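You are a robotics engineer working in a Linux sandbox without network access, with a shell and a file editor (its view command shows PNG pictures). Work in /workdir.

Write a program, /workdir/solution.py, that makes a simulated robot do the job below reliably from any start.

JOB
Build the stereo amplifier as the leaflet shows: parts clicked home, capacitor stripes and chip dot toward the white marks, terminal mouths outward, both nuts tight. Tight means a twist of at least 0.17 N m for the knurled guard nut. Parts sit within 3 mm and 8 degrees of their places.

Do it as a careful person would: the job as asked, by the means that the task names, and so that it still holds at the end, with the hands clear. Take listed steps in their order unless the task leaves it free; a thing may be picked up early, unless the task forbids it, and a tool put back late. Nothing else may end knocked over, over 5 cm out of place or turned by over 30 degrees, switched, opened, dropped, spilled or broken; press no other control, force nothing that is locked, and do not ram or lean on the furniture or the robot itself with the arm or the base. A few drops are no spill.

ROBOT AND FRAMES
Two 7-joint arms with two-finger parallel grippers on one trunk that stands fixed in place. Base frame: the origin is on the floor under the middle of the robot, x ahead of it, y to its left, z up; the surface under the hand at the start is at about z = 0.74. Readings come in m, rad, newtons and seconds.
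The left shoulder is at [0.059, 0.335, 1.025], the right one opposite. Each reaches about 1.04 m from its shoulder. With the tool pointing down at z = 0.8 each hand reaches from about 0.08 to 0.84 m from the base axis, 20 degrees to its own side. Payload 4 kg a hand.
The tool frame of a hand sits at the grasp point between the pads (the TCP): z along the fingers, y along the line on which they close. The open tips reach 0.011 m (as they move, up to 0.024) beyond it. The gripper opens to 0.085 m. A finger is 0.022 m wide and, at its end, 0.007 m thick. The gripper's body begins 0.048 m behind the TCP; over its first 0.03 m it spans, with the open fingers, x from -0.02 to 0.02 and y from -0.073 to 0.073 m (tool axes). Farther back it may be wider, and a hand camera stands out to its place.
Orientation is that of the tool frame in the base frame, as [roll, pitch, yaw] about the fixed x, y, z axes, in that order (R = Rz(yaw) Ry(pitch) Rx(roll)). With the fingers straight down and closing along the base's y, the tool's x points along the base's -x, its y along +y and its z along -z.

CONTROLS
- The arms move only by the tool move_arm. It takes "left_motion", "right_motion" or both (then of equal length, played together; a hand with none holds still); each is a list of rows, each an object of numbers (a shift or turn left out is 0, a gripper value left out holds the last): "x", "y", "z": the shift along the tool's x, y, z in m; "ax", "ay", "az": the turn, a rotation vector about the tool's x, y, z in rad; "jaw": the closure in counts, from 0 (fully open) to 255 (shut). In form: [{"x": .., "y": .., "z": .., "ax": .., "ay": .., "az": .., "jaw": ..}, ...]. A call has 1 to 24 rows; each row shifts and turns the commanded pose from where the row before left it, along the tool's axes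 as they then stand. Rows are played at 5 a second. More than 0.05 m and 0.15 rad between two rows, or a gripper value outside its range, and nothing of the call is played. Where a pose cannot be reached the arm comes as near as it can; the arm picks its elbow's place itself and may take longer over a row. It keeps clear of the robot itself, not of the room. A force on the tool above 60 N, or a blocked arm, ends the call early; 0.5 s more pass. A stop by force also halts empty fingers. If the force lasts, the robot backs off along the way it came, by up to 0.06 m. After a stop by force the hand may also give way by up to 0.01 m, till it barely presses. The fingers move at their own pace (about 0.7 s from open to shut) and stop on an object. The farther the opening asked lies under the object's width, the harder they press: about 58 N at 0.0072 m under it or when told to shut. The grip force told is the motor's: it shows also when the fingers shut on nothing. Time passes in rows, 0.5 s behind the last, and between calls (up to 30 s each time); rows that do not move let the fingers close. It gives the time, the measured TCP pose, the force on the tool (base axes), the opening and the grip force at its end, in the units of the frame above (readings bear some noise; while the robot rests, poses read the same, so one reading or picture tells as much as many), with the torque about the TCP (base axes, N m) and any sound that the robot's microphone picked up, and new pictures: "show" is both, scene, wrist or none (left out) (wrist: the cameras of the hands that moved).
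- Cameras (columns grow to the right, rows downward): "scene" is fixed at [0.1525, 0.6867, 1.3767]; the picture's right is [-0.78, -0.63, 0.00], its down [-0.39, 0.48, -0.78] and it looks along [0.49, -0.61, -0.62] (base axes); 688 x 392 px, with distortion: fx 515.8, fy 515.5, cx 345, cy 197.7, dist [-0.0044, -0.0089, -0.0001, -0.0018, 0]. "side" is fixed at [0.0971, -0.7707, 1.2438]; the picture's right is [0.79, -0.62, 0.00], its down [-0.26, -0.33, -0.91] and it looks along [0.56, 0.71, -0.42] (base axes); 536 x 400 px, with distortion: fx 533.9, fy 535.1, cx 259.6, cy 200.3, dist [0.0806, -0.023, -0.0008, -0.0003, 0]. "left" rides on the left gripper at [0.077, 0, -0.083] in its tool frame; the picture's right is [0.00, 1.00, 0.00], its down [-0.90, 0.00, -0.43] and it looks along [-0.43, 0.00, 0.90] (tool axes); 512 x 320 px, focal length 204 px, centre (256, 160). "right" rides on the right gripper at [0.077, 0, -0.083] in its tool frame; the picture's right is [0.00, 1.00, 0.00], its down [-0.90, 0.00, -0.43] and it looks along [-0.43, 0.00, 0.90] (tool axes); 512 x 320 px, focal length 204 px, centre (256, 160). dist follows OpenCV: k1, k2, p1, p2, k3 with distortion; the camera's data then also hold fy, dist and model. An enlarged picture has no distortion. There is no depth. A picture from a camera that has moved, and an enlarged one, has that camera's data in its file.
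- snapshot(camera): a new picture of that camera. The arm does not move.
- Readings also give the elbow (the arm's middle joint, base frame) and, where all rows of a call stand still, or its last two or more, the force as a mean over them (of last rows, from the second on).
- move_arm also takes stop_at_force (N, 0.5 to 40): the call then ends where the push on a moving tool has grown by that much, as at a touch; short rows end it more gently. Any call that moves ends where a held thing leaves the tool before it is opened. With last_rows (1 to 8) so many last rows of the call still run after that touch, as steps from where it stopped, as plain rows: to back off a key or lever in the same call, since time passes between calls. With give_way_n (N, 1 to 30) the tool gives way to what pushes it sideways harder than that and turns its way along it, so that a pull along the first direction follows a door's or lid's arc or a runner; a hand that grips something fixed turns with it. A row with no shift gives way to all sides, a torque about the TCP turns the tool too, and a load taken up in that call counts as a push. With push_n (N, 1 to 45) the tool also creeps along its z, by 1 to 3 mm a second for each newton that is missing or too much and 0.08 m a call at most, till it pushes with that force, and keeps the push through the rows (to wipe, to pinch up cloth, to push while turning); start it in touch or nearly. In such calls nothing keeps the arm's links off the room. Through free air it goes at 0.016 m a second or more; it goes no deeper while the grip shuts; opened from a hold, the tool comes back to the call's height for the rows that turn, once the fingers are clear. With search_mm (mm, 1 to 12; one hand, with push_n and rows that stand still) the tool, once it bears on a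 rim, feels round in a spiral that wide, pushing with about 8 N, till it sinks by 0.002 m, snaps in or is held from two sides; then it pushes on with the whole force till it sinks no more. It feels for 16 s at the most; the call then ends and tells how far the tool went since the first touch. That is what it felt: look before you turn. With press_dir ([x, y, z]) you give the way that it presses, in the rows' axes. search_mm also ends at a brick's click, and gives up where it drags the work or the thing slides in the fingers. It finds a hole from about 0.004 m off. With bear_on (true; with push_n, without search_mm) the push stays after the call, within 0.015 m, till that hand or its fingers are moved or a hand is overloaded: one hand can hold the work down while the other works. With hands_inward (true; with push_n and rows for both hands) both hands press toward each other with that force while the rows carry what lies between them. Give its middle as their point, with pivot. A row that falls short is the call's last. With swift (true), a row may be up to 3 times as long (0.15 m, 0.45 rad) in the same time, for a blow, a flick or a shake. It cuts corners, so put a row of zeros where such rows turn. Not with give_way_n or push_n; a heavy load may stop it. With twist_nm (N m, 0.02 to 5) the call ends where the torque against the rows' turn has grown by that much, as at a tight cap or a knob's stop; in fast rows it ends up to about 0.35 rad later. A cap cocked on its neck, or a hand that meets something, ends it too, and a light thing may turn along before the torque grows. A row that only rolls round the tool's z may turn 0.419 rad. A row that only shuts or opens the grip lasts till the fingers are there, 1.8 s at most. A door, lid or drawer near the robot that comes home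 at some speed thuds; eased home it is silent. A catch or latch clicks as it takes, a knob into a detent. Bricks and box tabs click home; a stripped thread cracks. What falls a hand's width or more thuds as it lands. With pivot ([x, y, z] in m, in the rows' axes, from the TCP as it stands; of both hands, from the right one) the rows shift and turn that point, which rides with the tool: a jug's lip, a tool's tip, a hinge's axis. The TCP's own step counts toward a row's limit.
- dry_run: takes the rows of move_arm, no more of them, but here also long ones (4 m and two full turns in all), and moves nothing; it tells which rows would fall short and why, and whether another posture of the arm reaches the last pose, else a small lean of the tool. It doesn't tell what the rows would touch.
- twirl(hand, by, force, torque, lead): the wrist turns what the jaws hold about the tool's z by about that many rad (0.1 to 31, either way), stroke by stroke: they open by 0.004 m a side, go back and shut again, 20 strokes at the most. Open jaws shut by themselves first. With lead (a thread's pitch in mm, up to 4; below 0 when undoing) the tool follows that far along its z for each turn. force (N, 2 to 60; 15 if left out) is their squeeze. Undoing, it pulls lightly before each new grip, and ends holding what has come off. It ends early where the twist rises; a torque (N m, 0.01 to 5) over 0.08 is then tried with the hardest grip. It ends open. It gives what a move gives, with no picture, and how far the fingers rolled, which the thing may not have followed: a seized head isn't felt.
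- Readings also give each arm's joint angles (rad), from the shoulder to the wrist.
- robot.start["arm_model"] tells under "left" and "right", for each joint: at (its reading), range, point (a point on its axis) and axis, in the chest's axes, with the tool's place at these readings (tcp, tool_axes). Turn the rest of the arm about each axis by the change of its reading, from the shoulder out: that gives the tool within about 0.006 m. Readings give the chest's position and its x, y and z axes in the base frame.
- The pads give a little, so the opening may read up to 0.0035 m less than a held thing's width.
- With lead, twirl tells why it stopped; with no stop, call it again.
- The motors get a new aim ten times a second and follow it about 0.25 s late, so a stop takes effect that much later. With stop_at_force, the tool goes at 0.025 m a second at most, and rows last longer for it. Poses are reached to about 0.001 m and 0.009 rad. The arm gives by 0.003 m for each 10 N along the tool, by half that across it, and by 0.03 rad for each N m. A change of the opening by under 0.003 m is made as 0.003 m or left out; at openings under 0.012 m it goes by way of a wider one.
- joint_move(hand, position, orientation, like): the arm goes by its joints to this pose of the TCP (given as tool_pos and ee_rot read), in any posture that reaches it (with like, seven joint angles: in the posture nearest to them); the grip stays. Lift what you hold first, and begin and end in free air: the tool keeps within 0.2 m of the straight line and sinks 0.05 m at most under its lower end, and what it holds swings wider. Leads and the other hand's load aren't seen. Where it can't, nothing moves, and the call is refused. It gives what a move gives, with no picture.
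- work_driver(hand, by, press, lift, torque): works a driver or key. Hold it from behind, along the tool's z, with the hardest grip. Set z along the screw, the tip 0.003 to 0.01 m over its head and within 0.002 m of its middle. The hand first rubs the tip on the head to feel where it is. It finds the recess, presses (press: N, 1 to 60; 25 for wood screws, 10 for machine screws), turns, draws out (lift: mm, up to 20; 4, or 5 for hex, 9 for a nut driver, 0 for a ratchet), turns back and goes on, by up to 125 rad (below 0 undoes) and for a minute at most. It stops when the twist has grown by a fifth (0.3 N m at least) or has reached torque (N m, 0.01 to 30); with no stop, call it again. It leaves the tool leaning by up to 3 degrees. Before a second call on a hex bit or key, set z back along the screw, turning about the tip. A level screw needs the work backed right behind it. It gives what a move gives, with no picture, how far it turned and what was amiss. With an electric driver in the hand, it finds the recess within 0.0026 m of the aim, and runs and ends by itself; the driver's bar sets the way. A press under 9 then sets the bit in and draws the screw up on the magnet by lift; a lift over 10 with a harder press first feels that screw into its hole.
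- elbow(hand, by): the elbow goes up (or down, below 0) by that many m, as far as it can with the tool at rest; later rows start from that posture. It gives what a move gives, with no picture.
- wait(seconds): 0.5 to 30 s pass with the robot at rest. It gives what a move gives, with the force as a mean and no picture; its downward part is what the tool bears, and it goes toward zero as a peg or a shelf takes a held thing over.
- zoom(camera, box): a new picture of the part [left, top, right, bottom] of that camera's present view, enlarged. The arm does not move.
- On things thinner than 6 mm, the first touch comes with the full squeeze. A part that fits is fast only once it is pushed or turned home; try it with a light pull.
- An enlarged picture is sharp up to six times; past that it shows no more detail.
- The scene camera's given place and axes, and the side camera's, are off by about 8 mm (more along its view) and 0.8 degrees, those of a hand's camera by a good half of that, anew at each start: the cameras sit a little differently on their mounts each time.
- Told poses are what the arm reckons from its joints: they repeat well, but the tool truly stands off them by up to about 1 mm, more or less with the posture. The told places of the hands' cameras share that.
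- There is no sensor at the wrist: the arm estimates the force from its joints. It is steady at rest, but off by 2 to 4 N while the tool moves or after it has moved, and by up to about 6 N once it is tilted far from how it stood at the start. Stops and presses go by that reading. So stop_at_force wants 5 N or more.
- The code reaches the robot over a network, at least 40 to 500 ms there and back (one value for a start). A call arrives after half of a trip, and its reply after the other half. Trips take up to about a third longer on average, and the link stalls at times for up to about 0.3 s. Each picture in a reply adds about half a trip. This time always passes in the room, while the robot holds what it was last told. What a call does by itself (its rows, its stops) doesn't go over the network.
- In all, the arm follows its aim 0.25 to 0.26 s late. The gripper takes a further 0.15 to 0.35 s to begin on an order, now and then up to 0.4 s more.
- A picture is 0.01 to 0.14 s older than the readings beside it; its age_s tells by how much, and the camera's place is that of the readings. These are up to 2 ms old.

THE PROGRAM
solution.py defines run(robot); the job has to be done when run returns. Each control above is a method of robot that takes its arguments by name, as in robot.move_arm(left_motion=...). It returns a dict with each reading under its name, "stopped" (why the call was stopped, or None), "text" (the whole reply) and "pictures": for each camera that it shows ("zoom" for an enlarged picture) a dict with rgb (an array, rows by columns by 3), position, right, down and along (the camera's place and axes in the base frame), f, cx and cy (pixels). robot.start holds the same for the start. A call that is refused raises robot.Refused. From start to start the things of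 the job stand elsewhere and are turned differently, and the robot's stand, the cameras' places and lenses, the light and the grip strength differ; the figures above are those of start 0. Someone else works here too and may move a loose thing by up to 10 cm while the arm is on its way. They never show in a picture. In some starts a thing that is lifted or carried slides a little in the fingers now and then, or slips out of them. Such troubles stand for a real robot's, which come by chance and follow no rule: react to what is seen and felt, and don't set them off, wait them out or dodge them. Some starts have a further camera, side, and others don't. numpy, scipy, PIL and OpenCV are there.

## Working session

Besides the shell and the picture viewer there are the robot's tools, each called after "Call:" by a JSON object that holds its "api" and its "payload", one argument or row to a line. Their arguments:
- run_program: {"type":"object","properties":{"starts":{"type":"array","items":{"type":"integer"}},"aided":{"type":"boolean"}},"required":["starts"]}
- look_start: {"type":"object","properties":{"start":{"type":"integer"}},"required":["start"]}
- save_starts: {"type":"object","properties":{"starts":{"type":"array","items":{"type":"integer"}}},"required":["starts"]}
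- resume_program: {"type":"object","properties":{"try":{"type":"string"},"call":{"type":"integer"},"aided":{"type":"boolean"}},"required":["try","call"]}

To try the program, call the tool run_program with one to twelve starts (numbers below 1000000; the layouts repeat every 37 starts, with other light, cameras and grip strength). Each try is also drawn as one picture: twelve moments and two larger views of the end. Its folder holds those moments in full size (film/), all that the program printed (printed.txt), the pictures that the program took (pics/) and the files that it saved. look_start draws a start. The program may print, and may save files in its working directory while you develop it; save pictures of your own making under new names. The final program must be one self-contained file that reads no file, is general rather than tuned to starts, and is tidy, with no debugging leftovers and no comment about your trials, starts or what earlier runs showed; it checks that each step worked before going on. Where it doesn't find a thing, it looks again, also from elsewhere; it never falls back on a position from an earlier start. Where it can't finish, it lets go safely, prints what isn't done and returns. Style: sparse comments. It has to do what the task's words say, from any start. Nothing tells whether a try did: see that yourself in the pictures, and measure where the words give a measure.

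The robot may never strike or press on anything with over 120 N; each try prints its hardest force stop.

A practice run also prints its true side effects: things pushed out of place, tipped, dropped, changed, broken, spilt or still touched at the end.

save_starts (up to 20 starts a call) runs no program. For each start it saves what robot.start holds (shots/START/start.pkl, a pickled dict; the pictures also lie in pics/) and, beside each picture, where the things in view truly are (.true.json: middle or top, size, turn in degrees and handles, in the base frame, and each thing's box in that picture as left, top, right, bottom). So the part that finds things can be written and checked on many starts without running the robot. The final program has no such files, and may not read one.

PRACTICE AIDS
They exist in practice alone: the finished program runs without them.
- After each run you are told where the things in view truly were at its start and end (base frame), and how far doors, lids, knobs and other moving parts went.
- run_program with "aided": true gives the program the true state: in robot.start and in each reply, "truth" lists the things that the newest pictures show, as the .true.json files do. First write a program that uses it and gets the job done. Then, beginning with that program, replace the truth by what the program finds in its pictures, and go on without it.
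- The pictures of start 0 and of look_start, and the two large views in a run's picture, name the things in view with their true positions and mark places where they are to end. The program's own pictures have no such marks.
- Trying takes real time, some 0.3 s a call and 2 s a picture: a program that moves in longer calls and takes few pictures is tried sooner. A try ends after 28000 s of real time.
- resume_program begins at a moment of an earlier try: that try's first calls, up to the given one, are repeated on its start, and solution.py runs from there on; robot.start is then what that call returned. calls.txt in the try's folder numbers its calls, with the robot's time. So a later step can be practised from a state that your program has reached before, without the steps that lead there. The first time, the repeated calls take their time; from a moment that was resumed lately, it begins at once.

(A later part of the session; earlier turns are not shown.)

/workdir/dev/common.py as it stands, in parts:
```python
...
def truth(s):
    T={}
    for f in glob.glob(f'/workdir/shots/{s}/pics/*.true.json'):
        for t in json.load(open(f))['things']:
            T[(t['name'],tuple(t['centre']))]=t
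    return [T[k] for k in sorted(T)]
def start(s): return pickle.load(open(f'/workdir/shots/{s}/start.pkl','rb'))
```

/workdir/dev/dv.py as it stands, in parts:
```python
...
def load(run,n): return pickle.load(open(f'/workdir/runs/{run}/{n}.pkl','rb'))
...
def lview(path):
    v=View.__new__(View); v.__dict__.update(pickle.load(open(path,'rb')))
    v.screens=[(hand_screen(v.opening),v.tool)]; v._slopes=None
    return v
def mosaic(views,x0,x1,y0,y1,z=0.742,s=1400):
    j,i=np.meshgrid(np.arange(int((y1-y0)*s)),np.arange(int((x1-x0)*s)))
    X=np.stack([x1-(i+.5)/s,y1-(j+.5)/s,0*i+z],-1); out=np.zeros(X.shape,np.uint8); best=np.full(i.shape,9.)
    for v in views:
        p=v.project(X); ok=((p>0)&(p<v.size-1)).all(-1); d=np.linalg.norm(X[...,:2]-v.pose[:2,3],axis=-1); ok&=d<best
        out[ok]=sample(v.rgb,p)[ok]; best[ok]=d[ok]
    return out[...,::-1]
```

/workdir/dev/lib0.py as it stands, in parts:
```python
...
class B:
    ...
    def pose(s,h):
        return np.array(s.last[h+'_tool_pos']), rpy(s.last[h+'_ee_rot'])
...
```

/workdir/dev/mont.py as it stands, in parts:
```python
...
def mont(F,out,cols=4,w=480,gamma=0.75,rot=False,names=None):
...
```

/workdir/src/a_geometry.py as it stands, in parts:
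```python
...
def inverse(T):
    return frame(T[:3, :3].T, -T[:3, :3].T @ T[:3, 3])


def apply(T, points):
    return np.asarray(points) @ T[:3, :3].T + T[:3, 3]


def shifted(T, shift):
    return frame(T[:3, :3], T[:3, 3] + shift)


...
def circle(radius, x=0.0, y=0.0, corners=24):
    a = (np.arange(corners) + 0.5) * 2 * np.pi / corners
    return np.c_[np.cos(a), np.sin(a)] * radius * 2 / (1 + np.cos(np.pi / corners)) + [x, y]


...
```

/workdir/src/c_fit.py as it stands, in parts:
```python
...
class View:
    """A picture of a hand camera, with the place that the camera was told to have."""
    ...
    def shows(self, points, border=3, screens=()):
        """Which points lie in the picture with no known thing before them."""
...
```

```bash
cd /workdir; cat dev/t_survey.py dev/dv.py dev/mont.py dev/common.py dev/build.py
```

```text
import pickle,time
def blue_mask(rgb):
    r,g,b=np.moveaxis(cv2.GaussianBlur(rgb,(0,0),1).astype(float)+4,2,0)
    return ((b>1.35*r)&(b>1.17*g)).astype(np.uint8)
def rough_board(view,z):
    m=cv2.morphologyEx(blue_mask(view.rgb),cv2.MORPH_OPEN,np.ones((3,3),np.uint8))
    cs,_=cv2.findContours(m,cv2.RETR_EXTERNAL,cv2.CHAIN_APPROX_NONE)
    c=max(cs,key=cv2.contourArea)[:,0]
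    (x,y),(w,h),a=cv2.minAreaRect(view.onto_level(c,z)[:,:2].astype(np.float32))
    if w>h: w,h,a=h,w,a+90
    a=(a+90)%180-90
    print('rough',x,y,w,h,a)
    return frame(spin(a*DEG),[x,y,z])
def go(arm,T,up=0.93):
    A=arm.aim; 
    for k in (0,1):
        yaw0,yaw1=lean_and_yaw(A[:3,:3])[1],lean_and_yaw(T[:3,:3])[1]
        ch=wrapped(yaw1-yaw0); want=-arm.side*(arm.posture(T)[2]-arm.joints[6])
        opts=sorted([ch,ch-2*np.pi*np.sign(ch)],key=lambda c:abs(c-want))
        P=line(A,T,opts[k])
        if arm.reaches(P): break
        print('  no reach',k)
    arm.follow(P); arm.rest()
    d,b,r=arm.posture(T,arm.swivel())
    print(arm.hand,T[:3,3].round(2),'swivel %.2f'%arm.swivel(),'bend %.2f/%.2f roll %.2f/%.2f nominal %.2f'%(b,arm.joints[5],r,arm.joints[6],arm.posture(T)[2]),'strain %.2f'%arm.strain(T))
def save(v,n):
    v._slopes=None; s=v.screens; v.screens=[]; pickle.dump(v.__dict__,open(n+'.pkl','wb')); v.screens=s
def calibrate(arm,board):
    arm.grip(0.04); arm.rest()
    fv=arm.photo(apply(arm.tool,[0,0,0.003]),0.095); fv.screens=[]; save(fv,f'fin_{arm.hand}')
    pads=pad_shape(arm.opening); t=time.time()
    starts=[fv.tool@frame(p=arm.camera[:3,:3]@d*MM) for d in itertools.product((-8,-4,0,4,8),(-8,-4,0,4,8),(-10,0,10))]
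    fs=sorted((fit([fv],pads,s,(3,2,1),(s,stiffness(1,0.002))) for s in starts),key=lambda f:-f.support)
    f=fit([fv],pads,fs[0].pose,(1,.6,.5),(fs[0].pose,stiffness(1,0.002)))
    print('fingers',f.support,gap(fv.tool,f.pose)[:3]*1e3,time.time()-t)
    arm.mount=frame(p=-arm.camera[:3,:3].T@gap(fv.tool,f.pose)[:3])
    arm.grip(WIDE)
    seen=[]
    for yaw,lean in ((0.0,0),(1.57,0),(3.0,0)):
        R=spin(arm.side*yaw)@DOWN
        T=frame(R,board[:3,3]-R@[0.035,0,0.135])
        for l in np.arange(0,0.6,0.1):
            T=frame(turn(np.cross(unit((board[:3,3]-arm.shoulder)*[1,1,0]),EZ)*l)@R); T[:3,3]=board[:3,3]-T[:3,:3]@[0.035,0,0.135]
            if arm.posture(T)[0]<0.71: break
        go(arm,T)
        v=arm.photo(board[:3,3],0.30); save(v,f'cal_{arm.hand}_{len(seen)}')
        if not seen: board=rough_board(v,board[2,3])
        b=fit([v],BOARD_RIM,board,(8,5,3),(board,stiffness(5*MM,0.01))); b=fit([v],BOARD,b.pose,(2.5,1.5,1,.6))
        print('board',b.support,b.pose[:3,3]*1e3,turn_vector(b.pose[:3,:3])/DEG); seen.append((v,b)); board=b.pose
    def res(x):
        X=nudged(np.eye(4),x[:6]); Bd=nudged(board,x[6:])
        out=[gap(Bd,v.told@X@inverse(v.pose)@b.pose)/np.r_[[0.7*MM]*3,[0.002]*3] for v,b in seen]
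        out.append(gap(fv.tool,fv.told@X@inverse(fv.pose)@f.pose)[:3]/(0.1*MM))
        out.append(Bd[:2,2]/0.002)
        return np.concatenate(out)
    r=least_squares(res,np.r_[arm.mount[:3,3],np.zeros(9)],x_scale=1e-3)
    arm.mount=nudged(np.eye(4),r.x[:6]); board=nudged(board,r.x[6:])
    print('mount',r.x[:3]*1e3,r.x[3:6]/DEG,'board',board[:3,3]*1e3,turn_vector(board[:3,:3])/DEG,'res',r.fun.round(1))
    return board
def run(robot):
    np.set_printoptions(precision=2,suppress=True,linewidth=200)
    arms=[Arm(robot,h) for h in HANDS]
    vs=[View(robot.start['pictures'][h]) for h in HANDS]
    board=rough_board(max(vs,key=lambda v:blue_mask(v.rgb).sum()),0.768)
    board=frame(p=board[:3,3])
    park=lambda a:frame(spin(a.side*1.2)@DOWN,[0.33,a.side*0.55,1.0])
    go(arms[1],park(arms[1])); n=0; boards=[]
    for a in arms:
        b=calibrate(a,board); boards.append(b)
        if a.side<0: a.agree(boards[0]@inverse(b))
        c=boards[0][:3,3]
        for i,dy in enumerate((0.16,0.44) if a.side>0 else (-0.06,-0.34)):
            for x,l in [(0.36,0),(0.53,0),(0.68,0),(0.70,0.3)][::1 if i==0 else -1]:
                y=c[1]+dy
                R=turn(EY*-l)@spin(a.side*0.0)@DOWN
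                best=None
                for l2 in (0,0.15,0.3,0.45):
                  for yaw in (0,0.3,0.6,0.9):
                    R=turn(np.cross(unit((np.array([x,y,0])-a.shoulder)*[1,1,0]),EZ)*(l+l2))@spin(a.side*yaw)@DOWN
                    T=frame(R,np.array([x,y,1.03])-R@a.camera[:3,3])
                    s=max(a.strain(T)-0.6,0)*3+yaw+l2
                    if best is None or s<best[0]: best=s,T
                go(a,best[1])
                v=a.photo(np.array([x+0.05+l*0.45,y,0.745]),0.42); save(v,f'sv_{n:02d}'); n+=1
        go(a,park(a))
    pickle.dump(boards,open('boards.pkl','wb'))
from S import *
import pickle,glob
def load(run,n): return pickle.load(open(f'/workdir/runs/{run}/{n}.pkl','rb'))
def draw(view,items,scale=2,crop=None,gamma=1):
    im=cv2.resize((255*(view.rgb[...,::-1]/255.)**gamma).astype(np.uint8),None,fx=scale,fy=scale,interpolation=cv2.INTER_CUBIC)
    for k,(shape,pose) in enumerate(items):
        e=Edges(view,shape,pose,0.6*MM)
        if not len(e.points): continue
        for p,s in zip(view.project(apply(pose,e.points)),e.support(pose)):
            cv2.circle(im,tuple(int(x) for x in np.round(((p+.5)*scale-.5)*8)),6,(0,255,0) if s>.4 else (0,0,255),-1,cv2.LINE_AA,3)
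    if crop is not None:
        c=((view.project(crop[0])+.5)*scale).astype(int); r=int(crop[1]*view.scale(crop[0])*scale)
        im=cv2.getRectSubPix(im,(2*r,2*r),tuple(map(float,c)))
    return im
def fit_params(make,p0,groups,free,iters=(1.5,1.0,0.7,0.5,0.4,0.4),sig=2.0):
    """groups: list of [views,pose]; joint GN on params and poses"""
    p={k:v+(0.0137*(1+i%3) if k in free else 0) for i,(k,v) in enumerate(p0.items())}
    for reach in iters:
        sh=make(p); alt={}
        for k in free:
            for d in (1e-3,-1e-3):
                a=make({**p,k:p[k]+d})
                if len(a.edge)==len(sh.edge): alt[k]=(a.edge-sh.edge)/d; break
        for k in free: alt.setdefault(k,0*sh.edge)
        n=len(free); A=np.eye(n)/sig**2; b=np.zeros(n); keep=[]
        for G in groups:
            G[1]=fit(G[0],sh,G[1],(reach,),prior=G[2] if len(G)>2 else None).pose
            H=np.zeros((6+n,6+n)); g=np.zeros(6+n); H[:6,:6]+=stiffness(2*MM,.15)
            if len(G)>2: H[:6,:6]+=G[2][1]
            for v in G[0]:
                e=Edges(v,sh,G[1],reach*MM)
                if not len(e.points): continue
                J=e.rates(G[1]); J=np.c_[J,np.stack([(J[:,:3]*alt[k][e.index]).sum(1) for k in free],1)]
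                w=e.weights(e.misses(G[1]),reach*MM*.5); H+=J.T@(J*w[:,None]); g+=J.T@(w*e.misses(G[1]))
            K=np.linalg.solve(H[:6,:6],np.c_[H[:6,6:],g[:6]])
            A+=H[6:,6:]-H[6:,:6]@K[:,:-1]; b+=g[6:]-H[6:,:6]@K[:,-1]; keep.append(K)
        d=np.linalg.solve(A,b)
        for k,x in zip(free,d): p[k]+=x
        for G,K in zip(groups,keep): G[1]=nudged(G[1],K[:,-1]-K[:,:-1]@d)
    sd=np.sqrt(np.diag(np.linalg.inv(A)))
    print(' '.join(f'{k}={p[k]:.2f}'+(f'(±{s:.2f})' if s>.05 else '') for k,s in zip(free,sd)))
    return p
def lview(path):
    v=View.__new__(View); v.__dict__.update(pickle.load(open(path,'rb')))
    v.screens=[(hand_screen(v.opening),v.tool)]; v._slopes=None
    return v
def mosaic(views,x0,x1,y0,y1,z=0.742,s=1400):
    j,i=np.meshgrid(np.arange(int((y1-y0)*s)),np.arange(int((x1-x0)*s)))
    X=np.stack([x1-(i+.5)/s,y1-(j+.5)/s,0*i+z],-1); out=np.zeros(X.shape,np.uint8); best=np.full(i.shape,9.)
    for v in views:
        p=v.project(X); ok=((p>0)&(p<v.size-1)).all(-1); d=np.linalg.norm(X[...,:2]-v.pose[:2,3],axis=-1); ok&=d<best
        out[ok]=sample(v.rgb,p)[ok]; best[ok]=d[ok]
    return out[...,::-1]
import cv2,numpy as np,glob,sys,os
def mont(F,out,cols=4,w=480,gamma=0.75,rot=False,names=None):
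    ims=[]
    for k,f in enumerate(F):
        i=cv2.imread(f) if isinstance(f,str) else f
        if rot: i=cv2.rotate(i,cv2.ROTATE_180)
        i=(255*(i/255.)**gamma).astype(np.uint8)
        h=int(w*i.shape[0]/i.shape[1]) if not ims else ims[0].shape[0]
        i=cv2.resize(i,(w,h),interpolation=cv2.INTER_AREA if w<i.shape[1] else cv2.INTER_CUBIC)
        n=os.path.basename(f)[:-4] if isinstance(f,str) else (names[k] if names else '')
        cv2.putText(i,n,(3,13),0,0.45,(0,255,255),1); ims.append(i)
    while len(ims)%cols: ims.append(ims[0]*0)
    cv2.imwrite(out,np.vstack([np.hstack(ims[i:i+cols]) for i in range(0,len(ims),cols)]))
if __name__=='__main__':
    mont(sys.argv[3:],'/tmp/a.png',int(sys.argv[1]),int(sys.argv[2]))
import json, glob, pickle, numpy as np, cv2
def truth(s):
    T={}
    for f in glob.glob(f'/workdir/shots/{s}/pics/*.true.json'):
        for t in json.load(open(f))['things']:
            T[(t['name'],tuple(t['centre']))]=t
    return [T[k] for k in sorted(T)]
def start(s): return pickle.load(open(f'/workdir/shots/{s}/start.pkl','rb'))
import glob,sys
src=''.join(open(f).read() for f in sorted(glob.glob('/workdir/src/[a-y]_*.py')))
open('/workdir/dev/S.py','w').write(src)
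if len(sys.argv)>1:
    open('/workdir/solution.py','w').write(src+''.join(open(f).read() for f in sys.argv[1:] if f!='final'))
```

```bash
cd /workdir; ls runs runs/007_start3 start0 start0/pics; cat shots/0/pics/000_scene.true.json | head -c 3000
```

```text
runs:
003_start0
004_start0
005_start10
005_start8
006_start10
007_start3
007_start36

runs/007_start3:
boards.pkl
cal_left_0.pkl
cal_left_1.pkl
cal_left_2.pkl
cal_right_0.pkl
cal_right_1.pkl
cal_right_2.pkl
calls.txt
film
film.png
fin_left.pkl
fin_right.pkl
pics
printed.txt
solution.py
sv_00.pkl
sv_01.pkl
sv_02.pkl
sv_03.pkl
sv_04.pkl
sv_05.pkl
sv_06.pkl
sv_07.pkl
sv_08.pkl
sv_09.pkl
sv_10.pkl
sv_11.pkl
sv_12.pkl
sv_13.pkl
sv_14.pkl
sv_15.pkl

start0:
pics

start0/pics:
000_left.json
000_left.png
000_right.json
000_right.png
000_scene.json
000_scene.png
000_side.json
000_side.png
{"time_s": 0.0, "things": [{"name": "amplifier chassis", "centre": [0.571, -0.05, 0.787], "size": [0.318, 0.16, 0.079], "yaw": -90.0, "tilt": 0, "foot_top_z": [0.748, 0.827], "box": [329, 128, 482, 254]}, {"name": "spacer sleeve", "centre": [0.623, -0.454, 0.761], "size": [0.013, 0.013, 0.042], "yaw": -113.0, "tilt": 0, "foot_top_z": [0.74, 0.782], "box": [476, 103, 484, 120]}, {"name": "spacer sleeve", "centre": [0.536, -0.399, 0.769], "size": [0.013, 0.013, 0.042], "yaw": 8.0, "tilt": 0, "foot_top_z": [0.748, 0.79], "box": [498, 118, 507, 136]}, {"name": "heat sink", "centre": [0.57, 0.399, 0.751], "size": [0.054, 0.03, 0.022], "yaw": 2.0, "tilt": 0, "foot_top_z": [0.74, 0.762], "box": [224, 323, 264, 359]}, {"name": "guard plate", "centre": [0.706, -0.05, 0.762], "size": [0.218, 0.046, 0.005], "yaw": -90.0, "tilt": 0, "foot_top_z": [0.76, 0.765], "box": [315, 143, 395, 197]}, {"name": "amplifier chip", "centre": [0.726, 0.138, 0.754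], "size": [0.02, 0.016, 0.012], "yaw": 82.0, "tilt": 0, "foot_top_z": [0.748, 0.76], "box": [283, 204, 296, 217]}, {"name": "relay", "centre": [0.634, 0.314, 0.756], "size": [0.019, 0.016, 0.016], "yaw": -11.0, "tilt": 0, "foot_top_z": [0.748, 0.763], "box": [248, 275, 263, 292]}, {"name": "blade fuse", "centre": [0.59, 0.217, 0.751], "size": [0.019, 0.005, 0.019], "yaw": 55.0, "tilt": 90, "foot_top_z": [0.748, 0.753], "box": [308, 259, 320, 270]}, {"name": "smoothing capacitor", "centre": [0.724, 0.378, 0.751], "size": [0.023, 0.023, 0.034], "yaw": -146.0, "tilt": 91, "foot_top_z": [0.739, 0.763], "box": [176, 272, 202, 291]}, {"name": "output choke", "centre": [0.427, 0.015, 0.747], "size": [0.017, 0.017, 0.014], "yaw": 133.0, "tilt": 0, "foot_top_z": [0.74, 0.754], "box": [450, 240, 462, 252]}, {"name": "terminal block", "centre": [0.711, -0.378, 0.755], "size": [0.014, 0.02, 0.018], "yaw": -114.0, "tilt": 90, "foot_top_z": [0.748, 0.762], "box": [430, 109, 440, 118]}, {"name": "small tone knob", "centre": [0.441, -0.196, 0.748], "size": [0.021, 0.021, 0.017], "yaw": -104.0, "tilt": 0, "foot_top_z": [0.74, 0.757], "box": [495, 182, 507, 194]}, {"name": "knurled guard nut", "centre": [0.485, -0.338, 0.754], "size": [0.022, 0.022, 0.013], "yaw": 131.0, "tilt": 0, "foot_top_z": [0.748, 0.761], "box": [506, 145, 516, 154]}, {"name": "smoothing capacitor", "centre": [0.483, 0.374, 0.751], "size": [0.023, 0.023, 0.034], "yaw": 8.0, "tilt": 91, "foot_top_z": [0.739, 0.763], "box": [283, 346, 311, 374]}, {"name": "output choke", "centre": [0.42, 0.243, 0.747], "size": [0.017, 0.017, 0.014], "yaw": -55.0, "tilt": 0, "foot_top_z": [0.74, 0.754], "box": [380, 318, 392, 333]}, {"name": "terminal block", "centre": [0.525, -0.316, 0.755], "size": [0.014, 0.02, 0.018], "yaw": 99.0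, "tilt": 90, "foot_top_z": [0.748, 0.762], "box": [484, 143, 497, 153]}]}
```

View /workdir/start0/pics/000_scene.png

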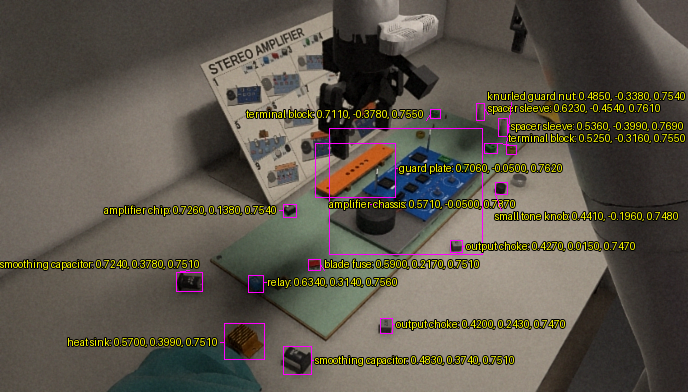

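```bash
cd /workdir/dev; ls ../runs/004_start0/*.png | wc -l; python3 - <<'E'
from mont import *
F=sorted(glob.glob('/workdir/runs/004_start0/p*_[01].png'))
print([os.path.basename(f) for f in F])
ims=[cv2.imread(f) for f in F]
print(ims[0].shape)
ims=[i[:,96:416] for i in ims]
mont(ims[:40],'/tmp/a.png',cols=8,w=240,names=[os.path.basename(f)[:-4] for f in F])
E
```

```text
49
['p00_sleeve_0.png', 'p00_sleeve_1.png', 'p01_sleeve_0.png', 'p01_sleeve_1.png', 'p02_sink_0.png', 'p02_sink_1.png', 'p03_chip_0.png', 'p03_chip_1.png', 'p04_relay_0.png', 'p04_relay_1.png', 'p05_fuse_0.png', 'p05_fuse_1.png', 'p06_capacitor_0.png', 'p06_capacitor_1.png', 'p07_choke_0.png', 'p07_choke_1.png', 'p08_block_0.png', 'p08_block_1.png', 'p09_knob_0.png', 'p09_knob_1.png', 'p10_nut_0.png', 'p10_nut_1.png', 'p11_capacitor_0.png', 'p11_capacitor_1.png', 'p12_choke_0.png', 'p12_choke_1.png', 'p13_block_0.png', 'p13_block_1.png', 'p14_vol_0.png', 'p14_vol_1.png', 'p15_slot_0.png', 'p15_slot_1.png']
(320, 512, 3)
```

View /tmp/a.png

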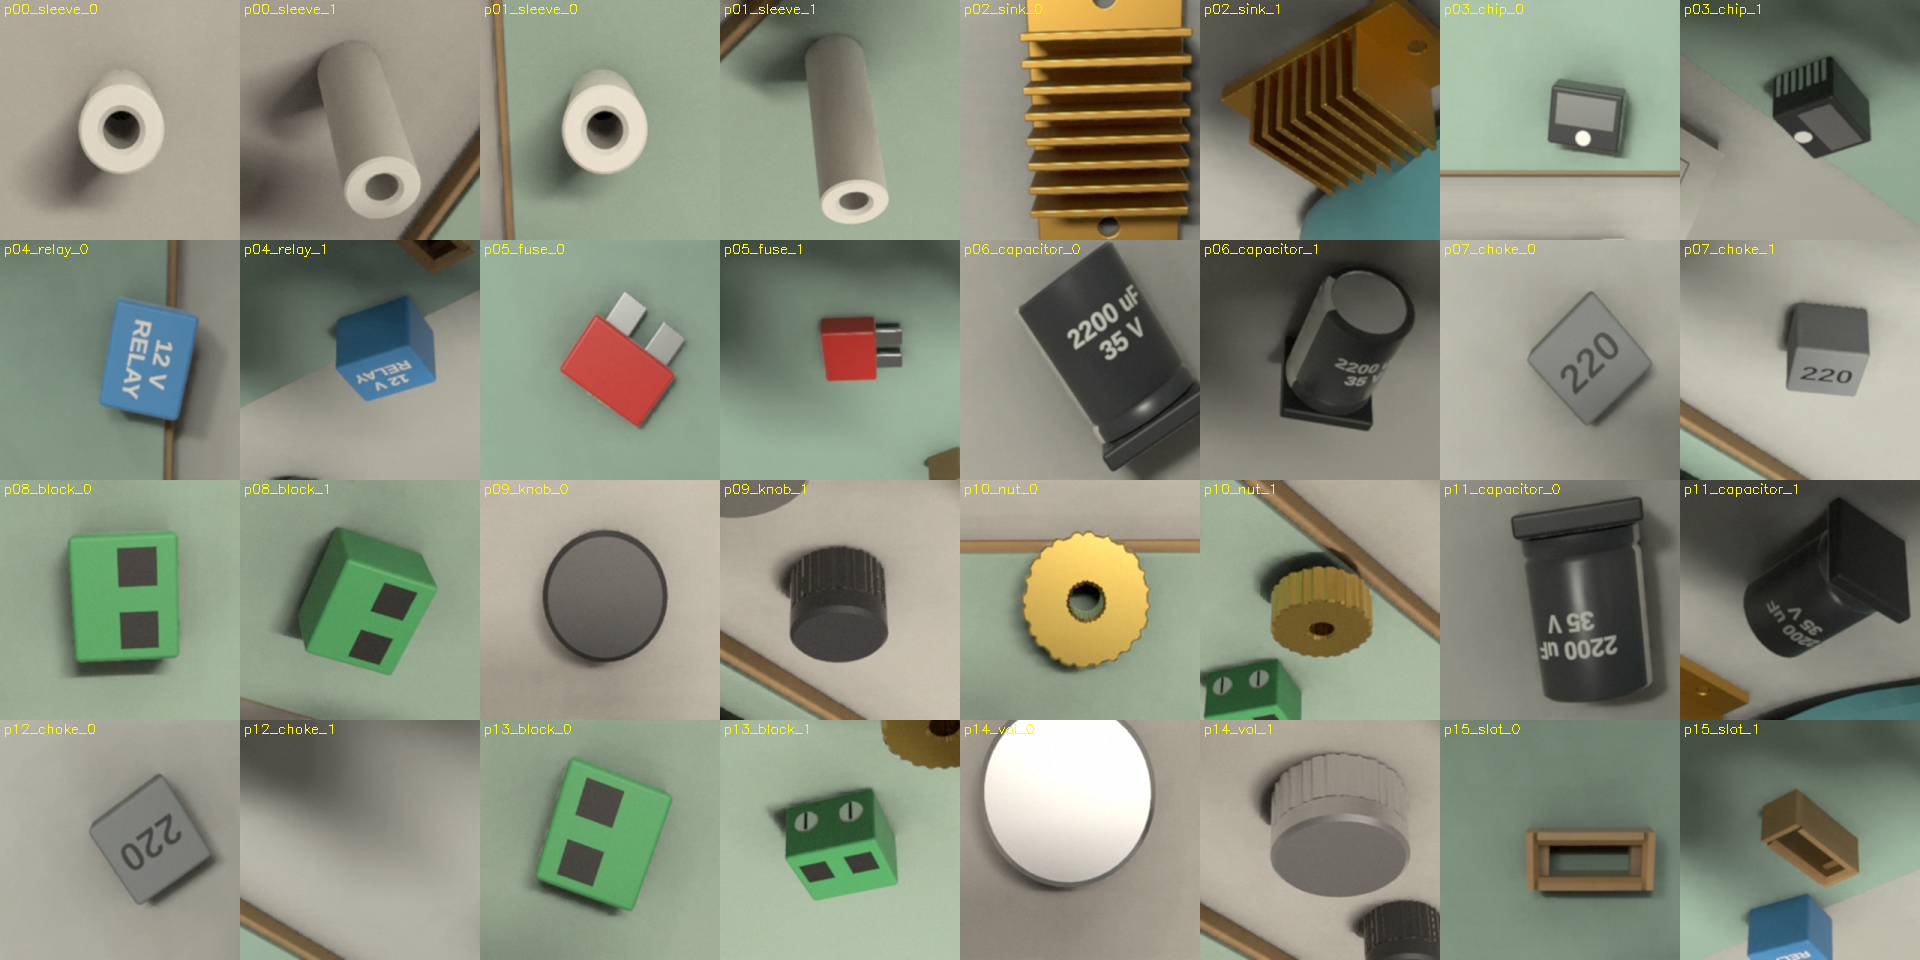

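```bash
cd /workdir/dev; python3 build.py; cat > /tmp/q.py <<'E'
from dv import *
from common import *
from mont import mont
P=[];tiles=[]
im=np.full((760,1200,3),255,np.uint8)
col={'relay':(255,0,0),'fuse':(0,0,255),'chip':(0,0,0),'block':(0,200,0),'choke':(128,128,128),'capacitor':(100,0,100),'sink':(0,160,255),'sleeve':(200,200,0),'nut':(0,220,220),'knob':(60,60,0),'plate':(0,100,255)}
B={}
for s in range(37):
    T=truth(s); c=[t for t in T if 'chassis' in t['name']][0]['centre']; b=np.array([c[0],c[1]-.046,.768]); B[s]=b
    for t in T:
        n=t['name'].split()[-1]
        if n in col:
            p=(np.array(t['centre'])-b)*1e3; P.append(p)
            cv2.circle(im,(int(600-p[1]),int(400-p[0])),4,col[n],-1 if c[0]<.6 else 1)
for r in [(-93,172,-322,414),(-75,75,-108,108),(195,365,-165,258)]:
    cv2.rectangle(im,(600-r[2],400-r[0]),(600-r[3],400-r[1]),(0,0,0))
P=np.array(P); print(P.min(0),P.max(0)); cv2.imwrite('/tmp/a.png',im)
print({s:(B[s][:2].round(3).tolist()) for s in B})
print(np.array([start(s)['left_tool_pos']+start(s)['right_tool_pos']+start(s)['chest position'] for s in range(37)]).ptp(0) if hasattr(np.ndarray,'ptp') else '')
A=np.array([list(start(s)['left_tool_pos'])+list(start(s)['right_tool_pos'])+list(start(s)['chest position']) for s in range(37)]); print(A.min(0),A.max(0))
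E
python3 - <<'E'
import re
s=open('/tmp/q.py').read()
s=re.sub(r"print\(np.array\(\[start.*\n","",s)
open('/tmp/q.py','w').write(s)
E
PYTHONPATH=. python3 /tmp/q.py
```

```text
Traceback (most recent call last):
  File "/tmp/q.py", line 1, in <module>
    from dv import *
  File "/workdir/dev/dv.py", line 1, in <module>
    from S import *
  File "/workdir/dev/S.py", line 5, in <module>
    import cv2
ModuleNotFoundError: No module named 'cv2'
```

```bash
cd /workdir/dev; echo $PYTHONPATH; cp /tmp/q.py q.py; python3 q.py
```

```text
[-256. -445.  -25.] [307. 503.   1.]
{0: [0.571, -0.096], 1: [0.571, 0.054], 2: [0.571, -0.096], 3: [0.571, 0.104], 4: [0.621, -0.096], 5: [0.571, 0.104], 6: [0.621, 0.054], 7: [0.621, 0.054], 8: [0.571, 0.004], 9: [0.571, 0.054], 10: [0.571, 0.004], 11: [0.571, 0.104], 12: [0.571, 0.104], 13: [0.571, -0.046], 14: [0.621, 0.054], 15: [0.571, -0.096], 16: [0.571, 0.004], 17: [0.571, -0.046], 18: [0.571, 0.004], 19: [0.571, -0.096], 20: [0.582, 0.042], 21: [0.571, 0.054], 22: [0.621, 0.104], 23: [0.571, -0.096], 24: [0.621, -0.046], 25: [0.571, 0.054], 26: [0.621, -0.046], 27: [0.571, 0.004], 28: [0.571, 0.004], 29: [0.621, -0.096], 30: [0.571, 0.054], 31: [0.571, 0.004], 32: [0.621, -0.096], 33: [0.571, -0.096], 34: [0.571, -0.096], 35: [0.571, 0.004], 36: [0.621, -0.146]}
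[ 3.9850e-01  7.2100e-02  9.9680e-01  3.9860e-01 -4.2240e-01  9.9650e-01
 -3.0000e-04 -1.0000e-04  1.0246e+00] [ 5.4000e-01  3.9530e-01  1.0997e+00  5.2090e-01 -7.1500e-02  1.1063e+00
  2.0000e-04  2.0000e-04  1.0251e+00]
```

View /tmp/a.png

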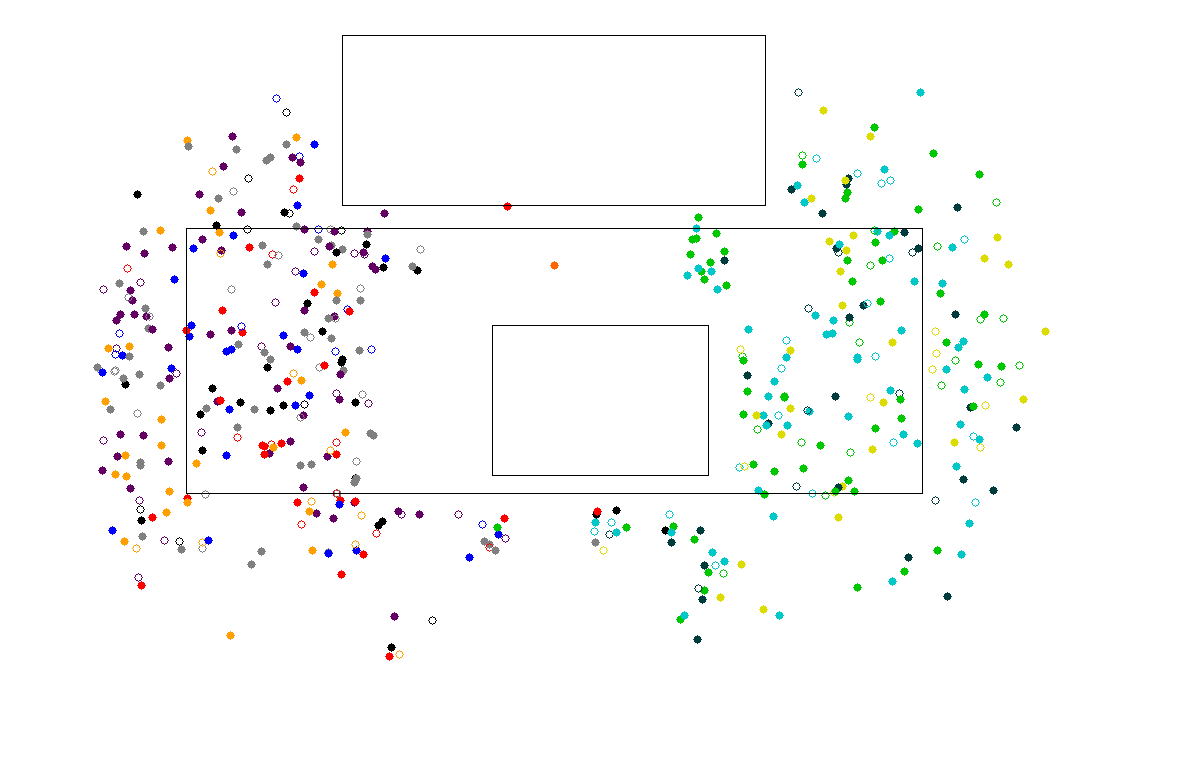

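```bash
cd /workdir/dev; cat > q.py <<'E'
from dv import *
for run in ('007_start3','007_start36'):
    B=load(run,'boards')[0]
    vs=[lview(f) for f in sorted(glob.glob(f'/workdir/runs/{run}/sv_*.pkl'))]
    for v in vs: v.pose=inverse(B)@v.pose
    im=mosaic(vs,-.3,.42,-.55,.62,z=-.022,s=1500).copy()
    cv2.imwrite(f'/tmp/{run}.png',im)
E
python3 q.py; python3 - <<'E'
import sys; sys.path.insert(0,'/workdir/dev')
from mont import *
mont([f'/workdir/shots/{s}/pics/000_scene.png' for s in (4,6,14,22,24,29,32,36,1,2,3,5)],'/tmp/a.png',4,480)
E
```

```text
(no output)
```

View /tmp/007_start36.png

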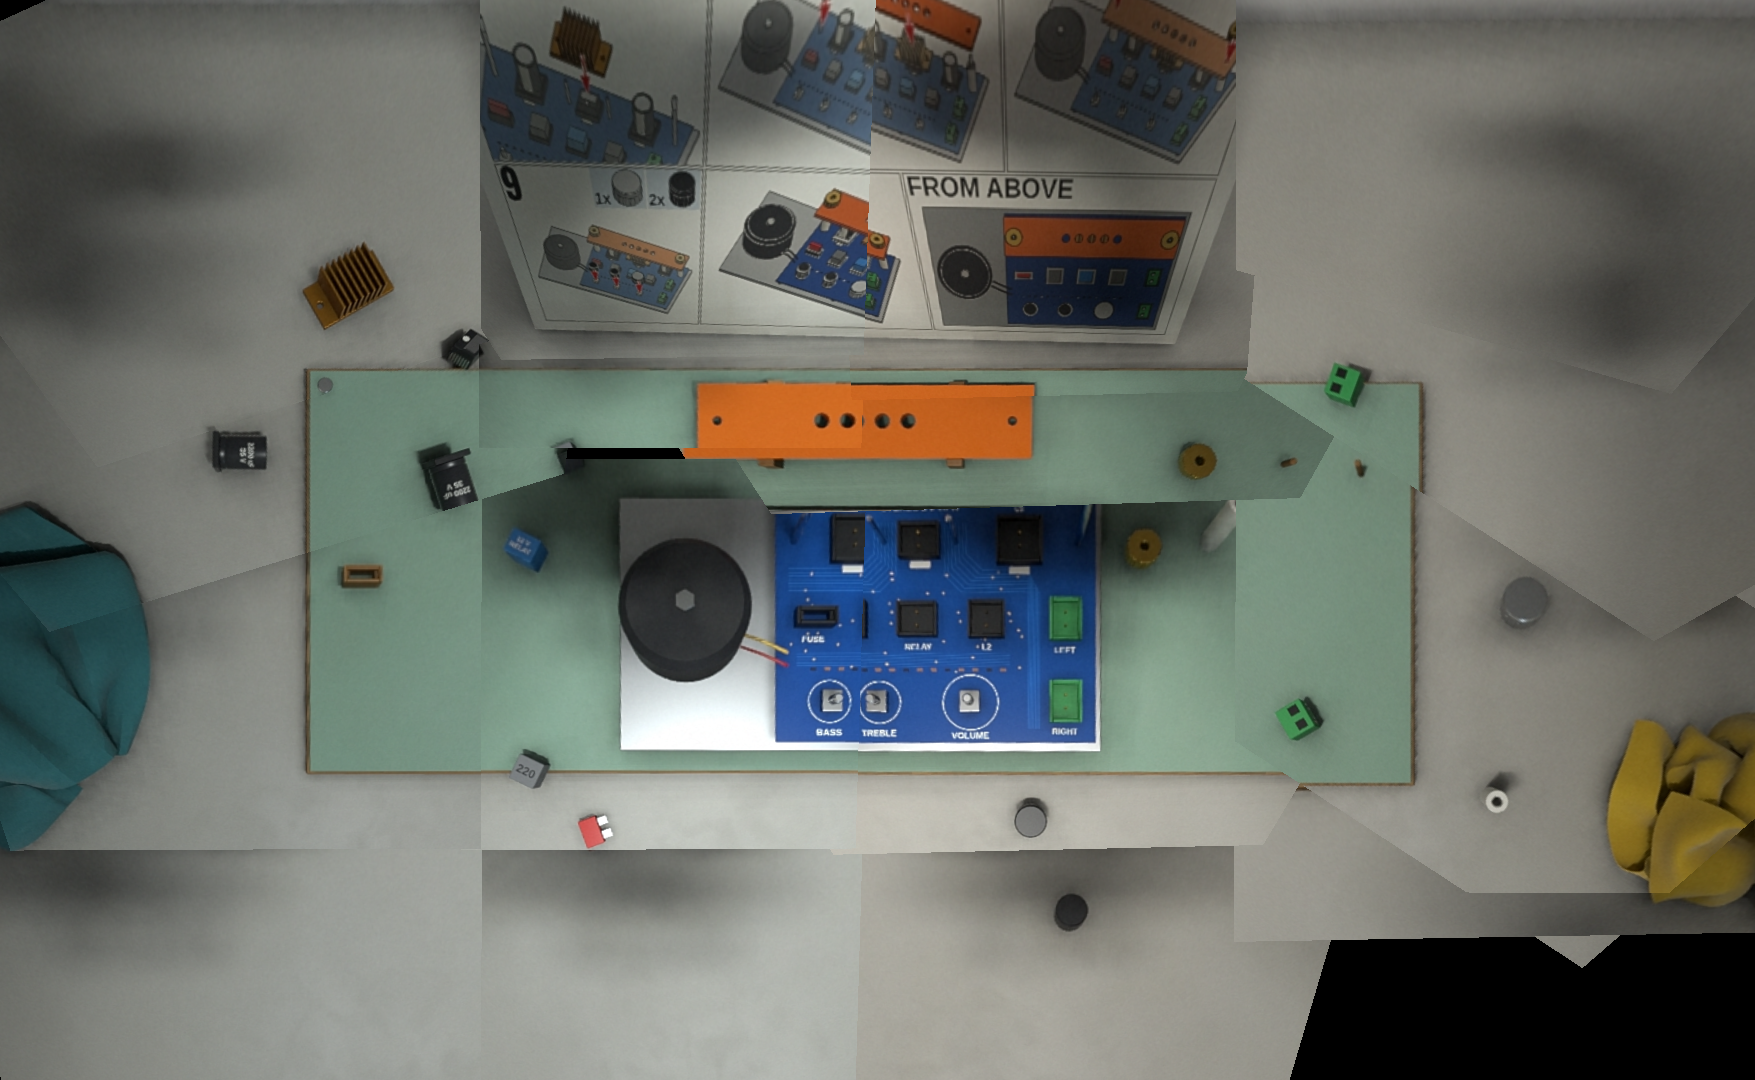

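View /tmp/a.png

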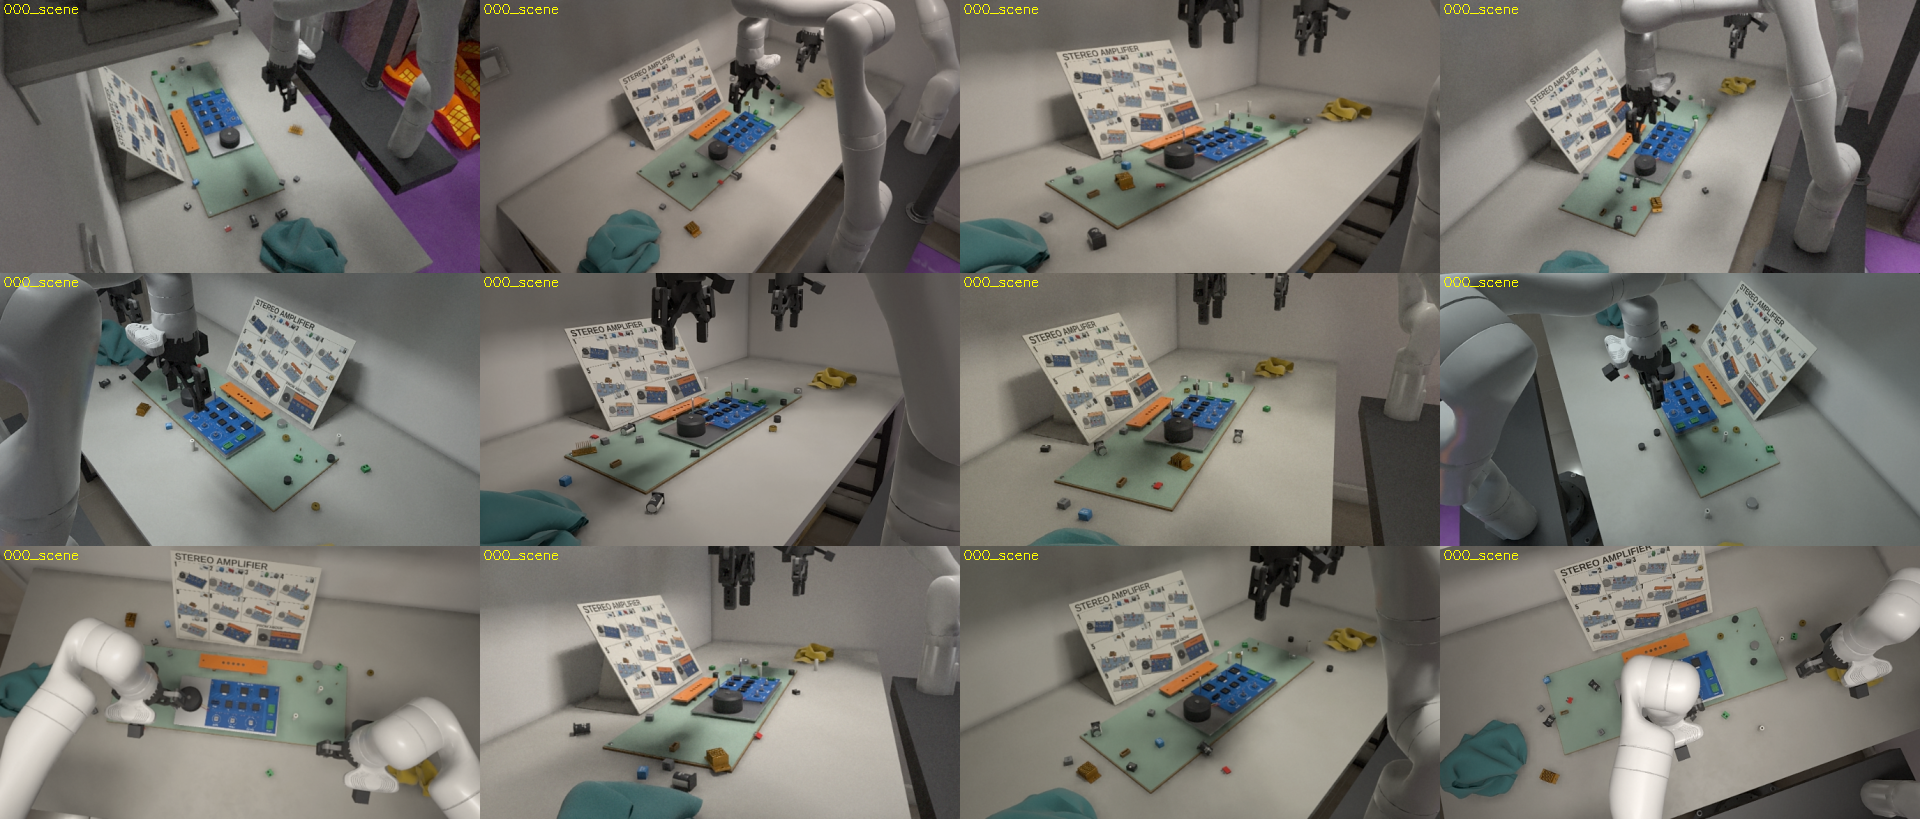

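```bash
cd /workdir/dev; cat > q.py <<'E'
from dv import *
from common import *
from mont import mont
L=[]
for s in range(37):
    c=[t for t in truth(s) if 'chassis' in t['name']][0]['centre']; b=np.array([c[0],c[1]-.046,.768])
    for n,p in start(s)['pictures'].items():
        if n in('scene','side'):
            v=View(p); v.pose=shifted(v.pose,-b)
            # how much of a guessed cabinet underside is in view
            G=np.array([[x,y,z] for x in (.1,.2,.3) for y in np.arange(-.6,.5,.1) for z in (.45,.55)])
            loc=apply(inverse(v.pose),G); ok=v.shows(G)&(loc[:,2]>.05)
            L.append((ok.sum(),s,n,v.pose[:3,3].round(2)))
L.sort(key=lambda l:-l[0]); print(L[:8])
mont([f'/workdir/shots/{s}/pics/000_{n}.png' for _,s,n,_ in L[:6]],'/tmp/a.png',3,640,names=None)
E
python3 q.py
```

```text
[(np.int64(51), 27, 'side', array([-0.13, -0.69,  1.21])), (np.int64(50), 34, 'side', array([ 0.03, -0.51,  0.9 ])), (np.int64(43), 11, 'side', array([-0.03, -0.66,  0.82])), (np.int64(36), 25, 'side', array([0.17, 0.97, 1.  ])), (np.int64(36), 30, 'side', array([0.13, 0.69, 0.8 ])), (np.int64(36), 31, 'scene', array([0.24, 1.04, 0.97])), (np.int64(34), 1, 'side', array([0.12, 0.74, 0.8 ])), (np.int64(34), 2, 'side', array([0.17, 1.  , 1.04]))]
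```

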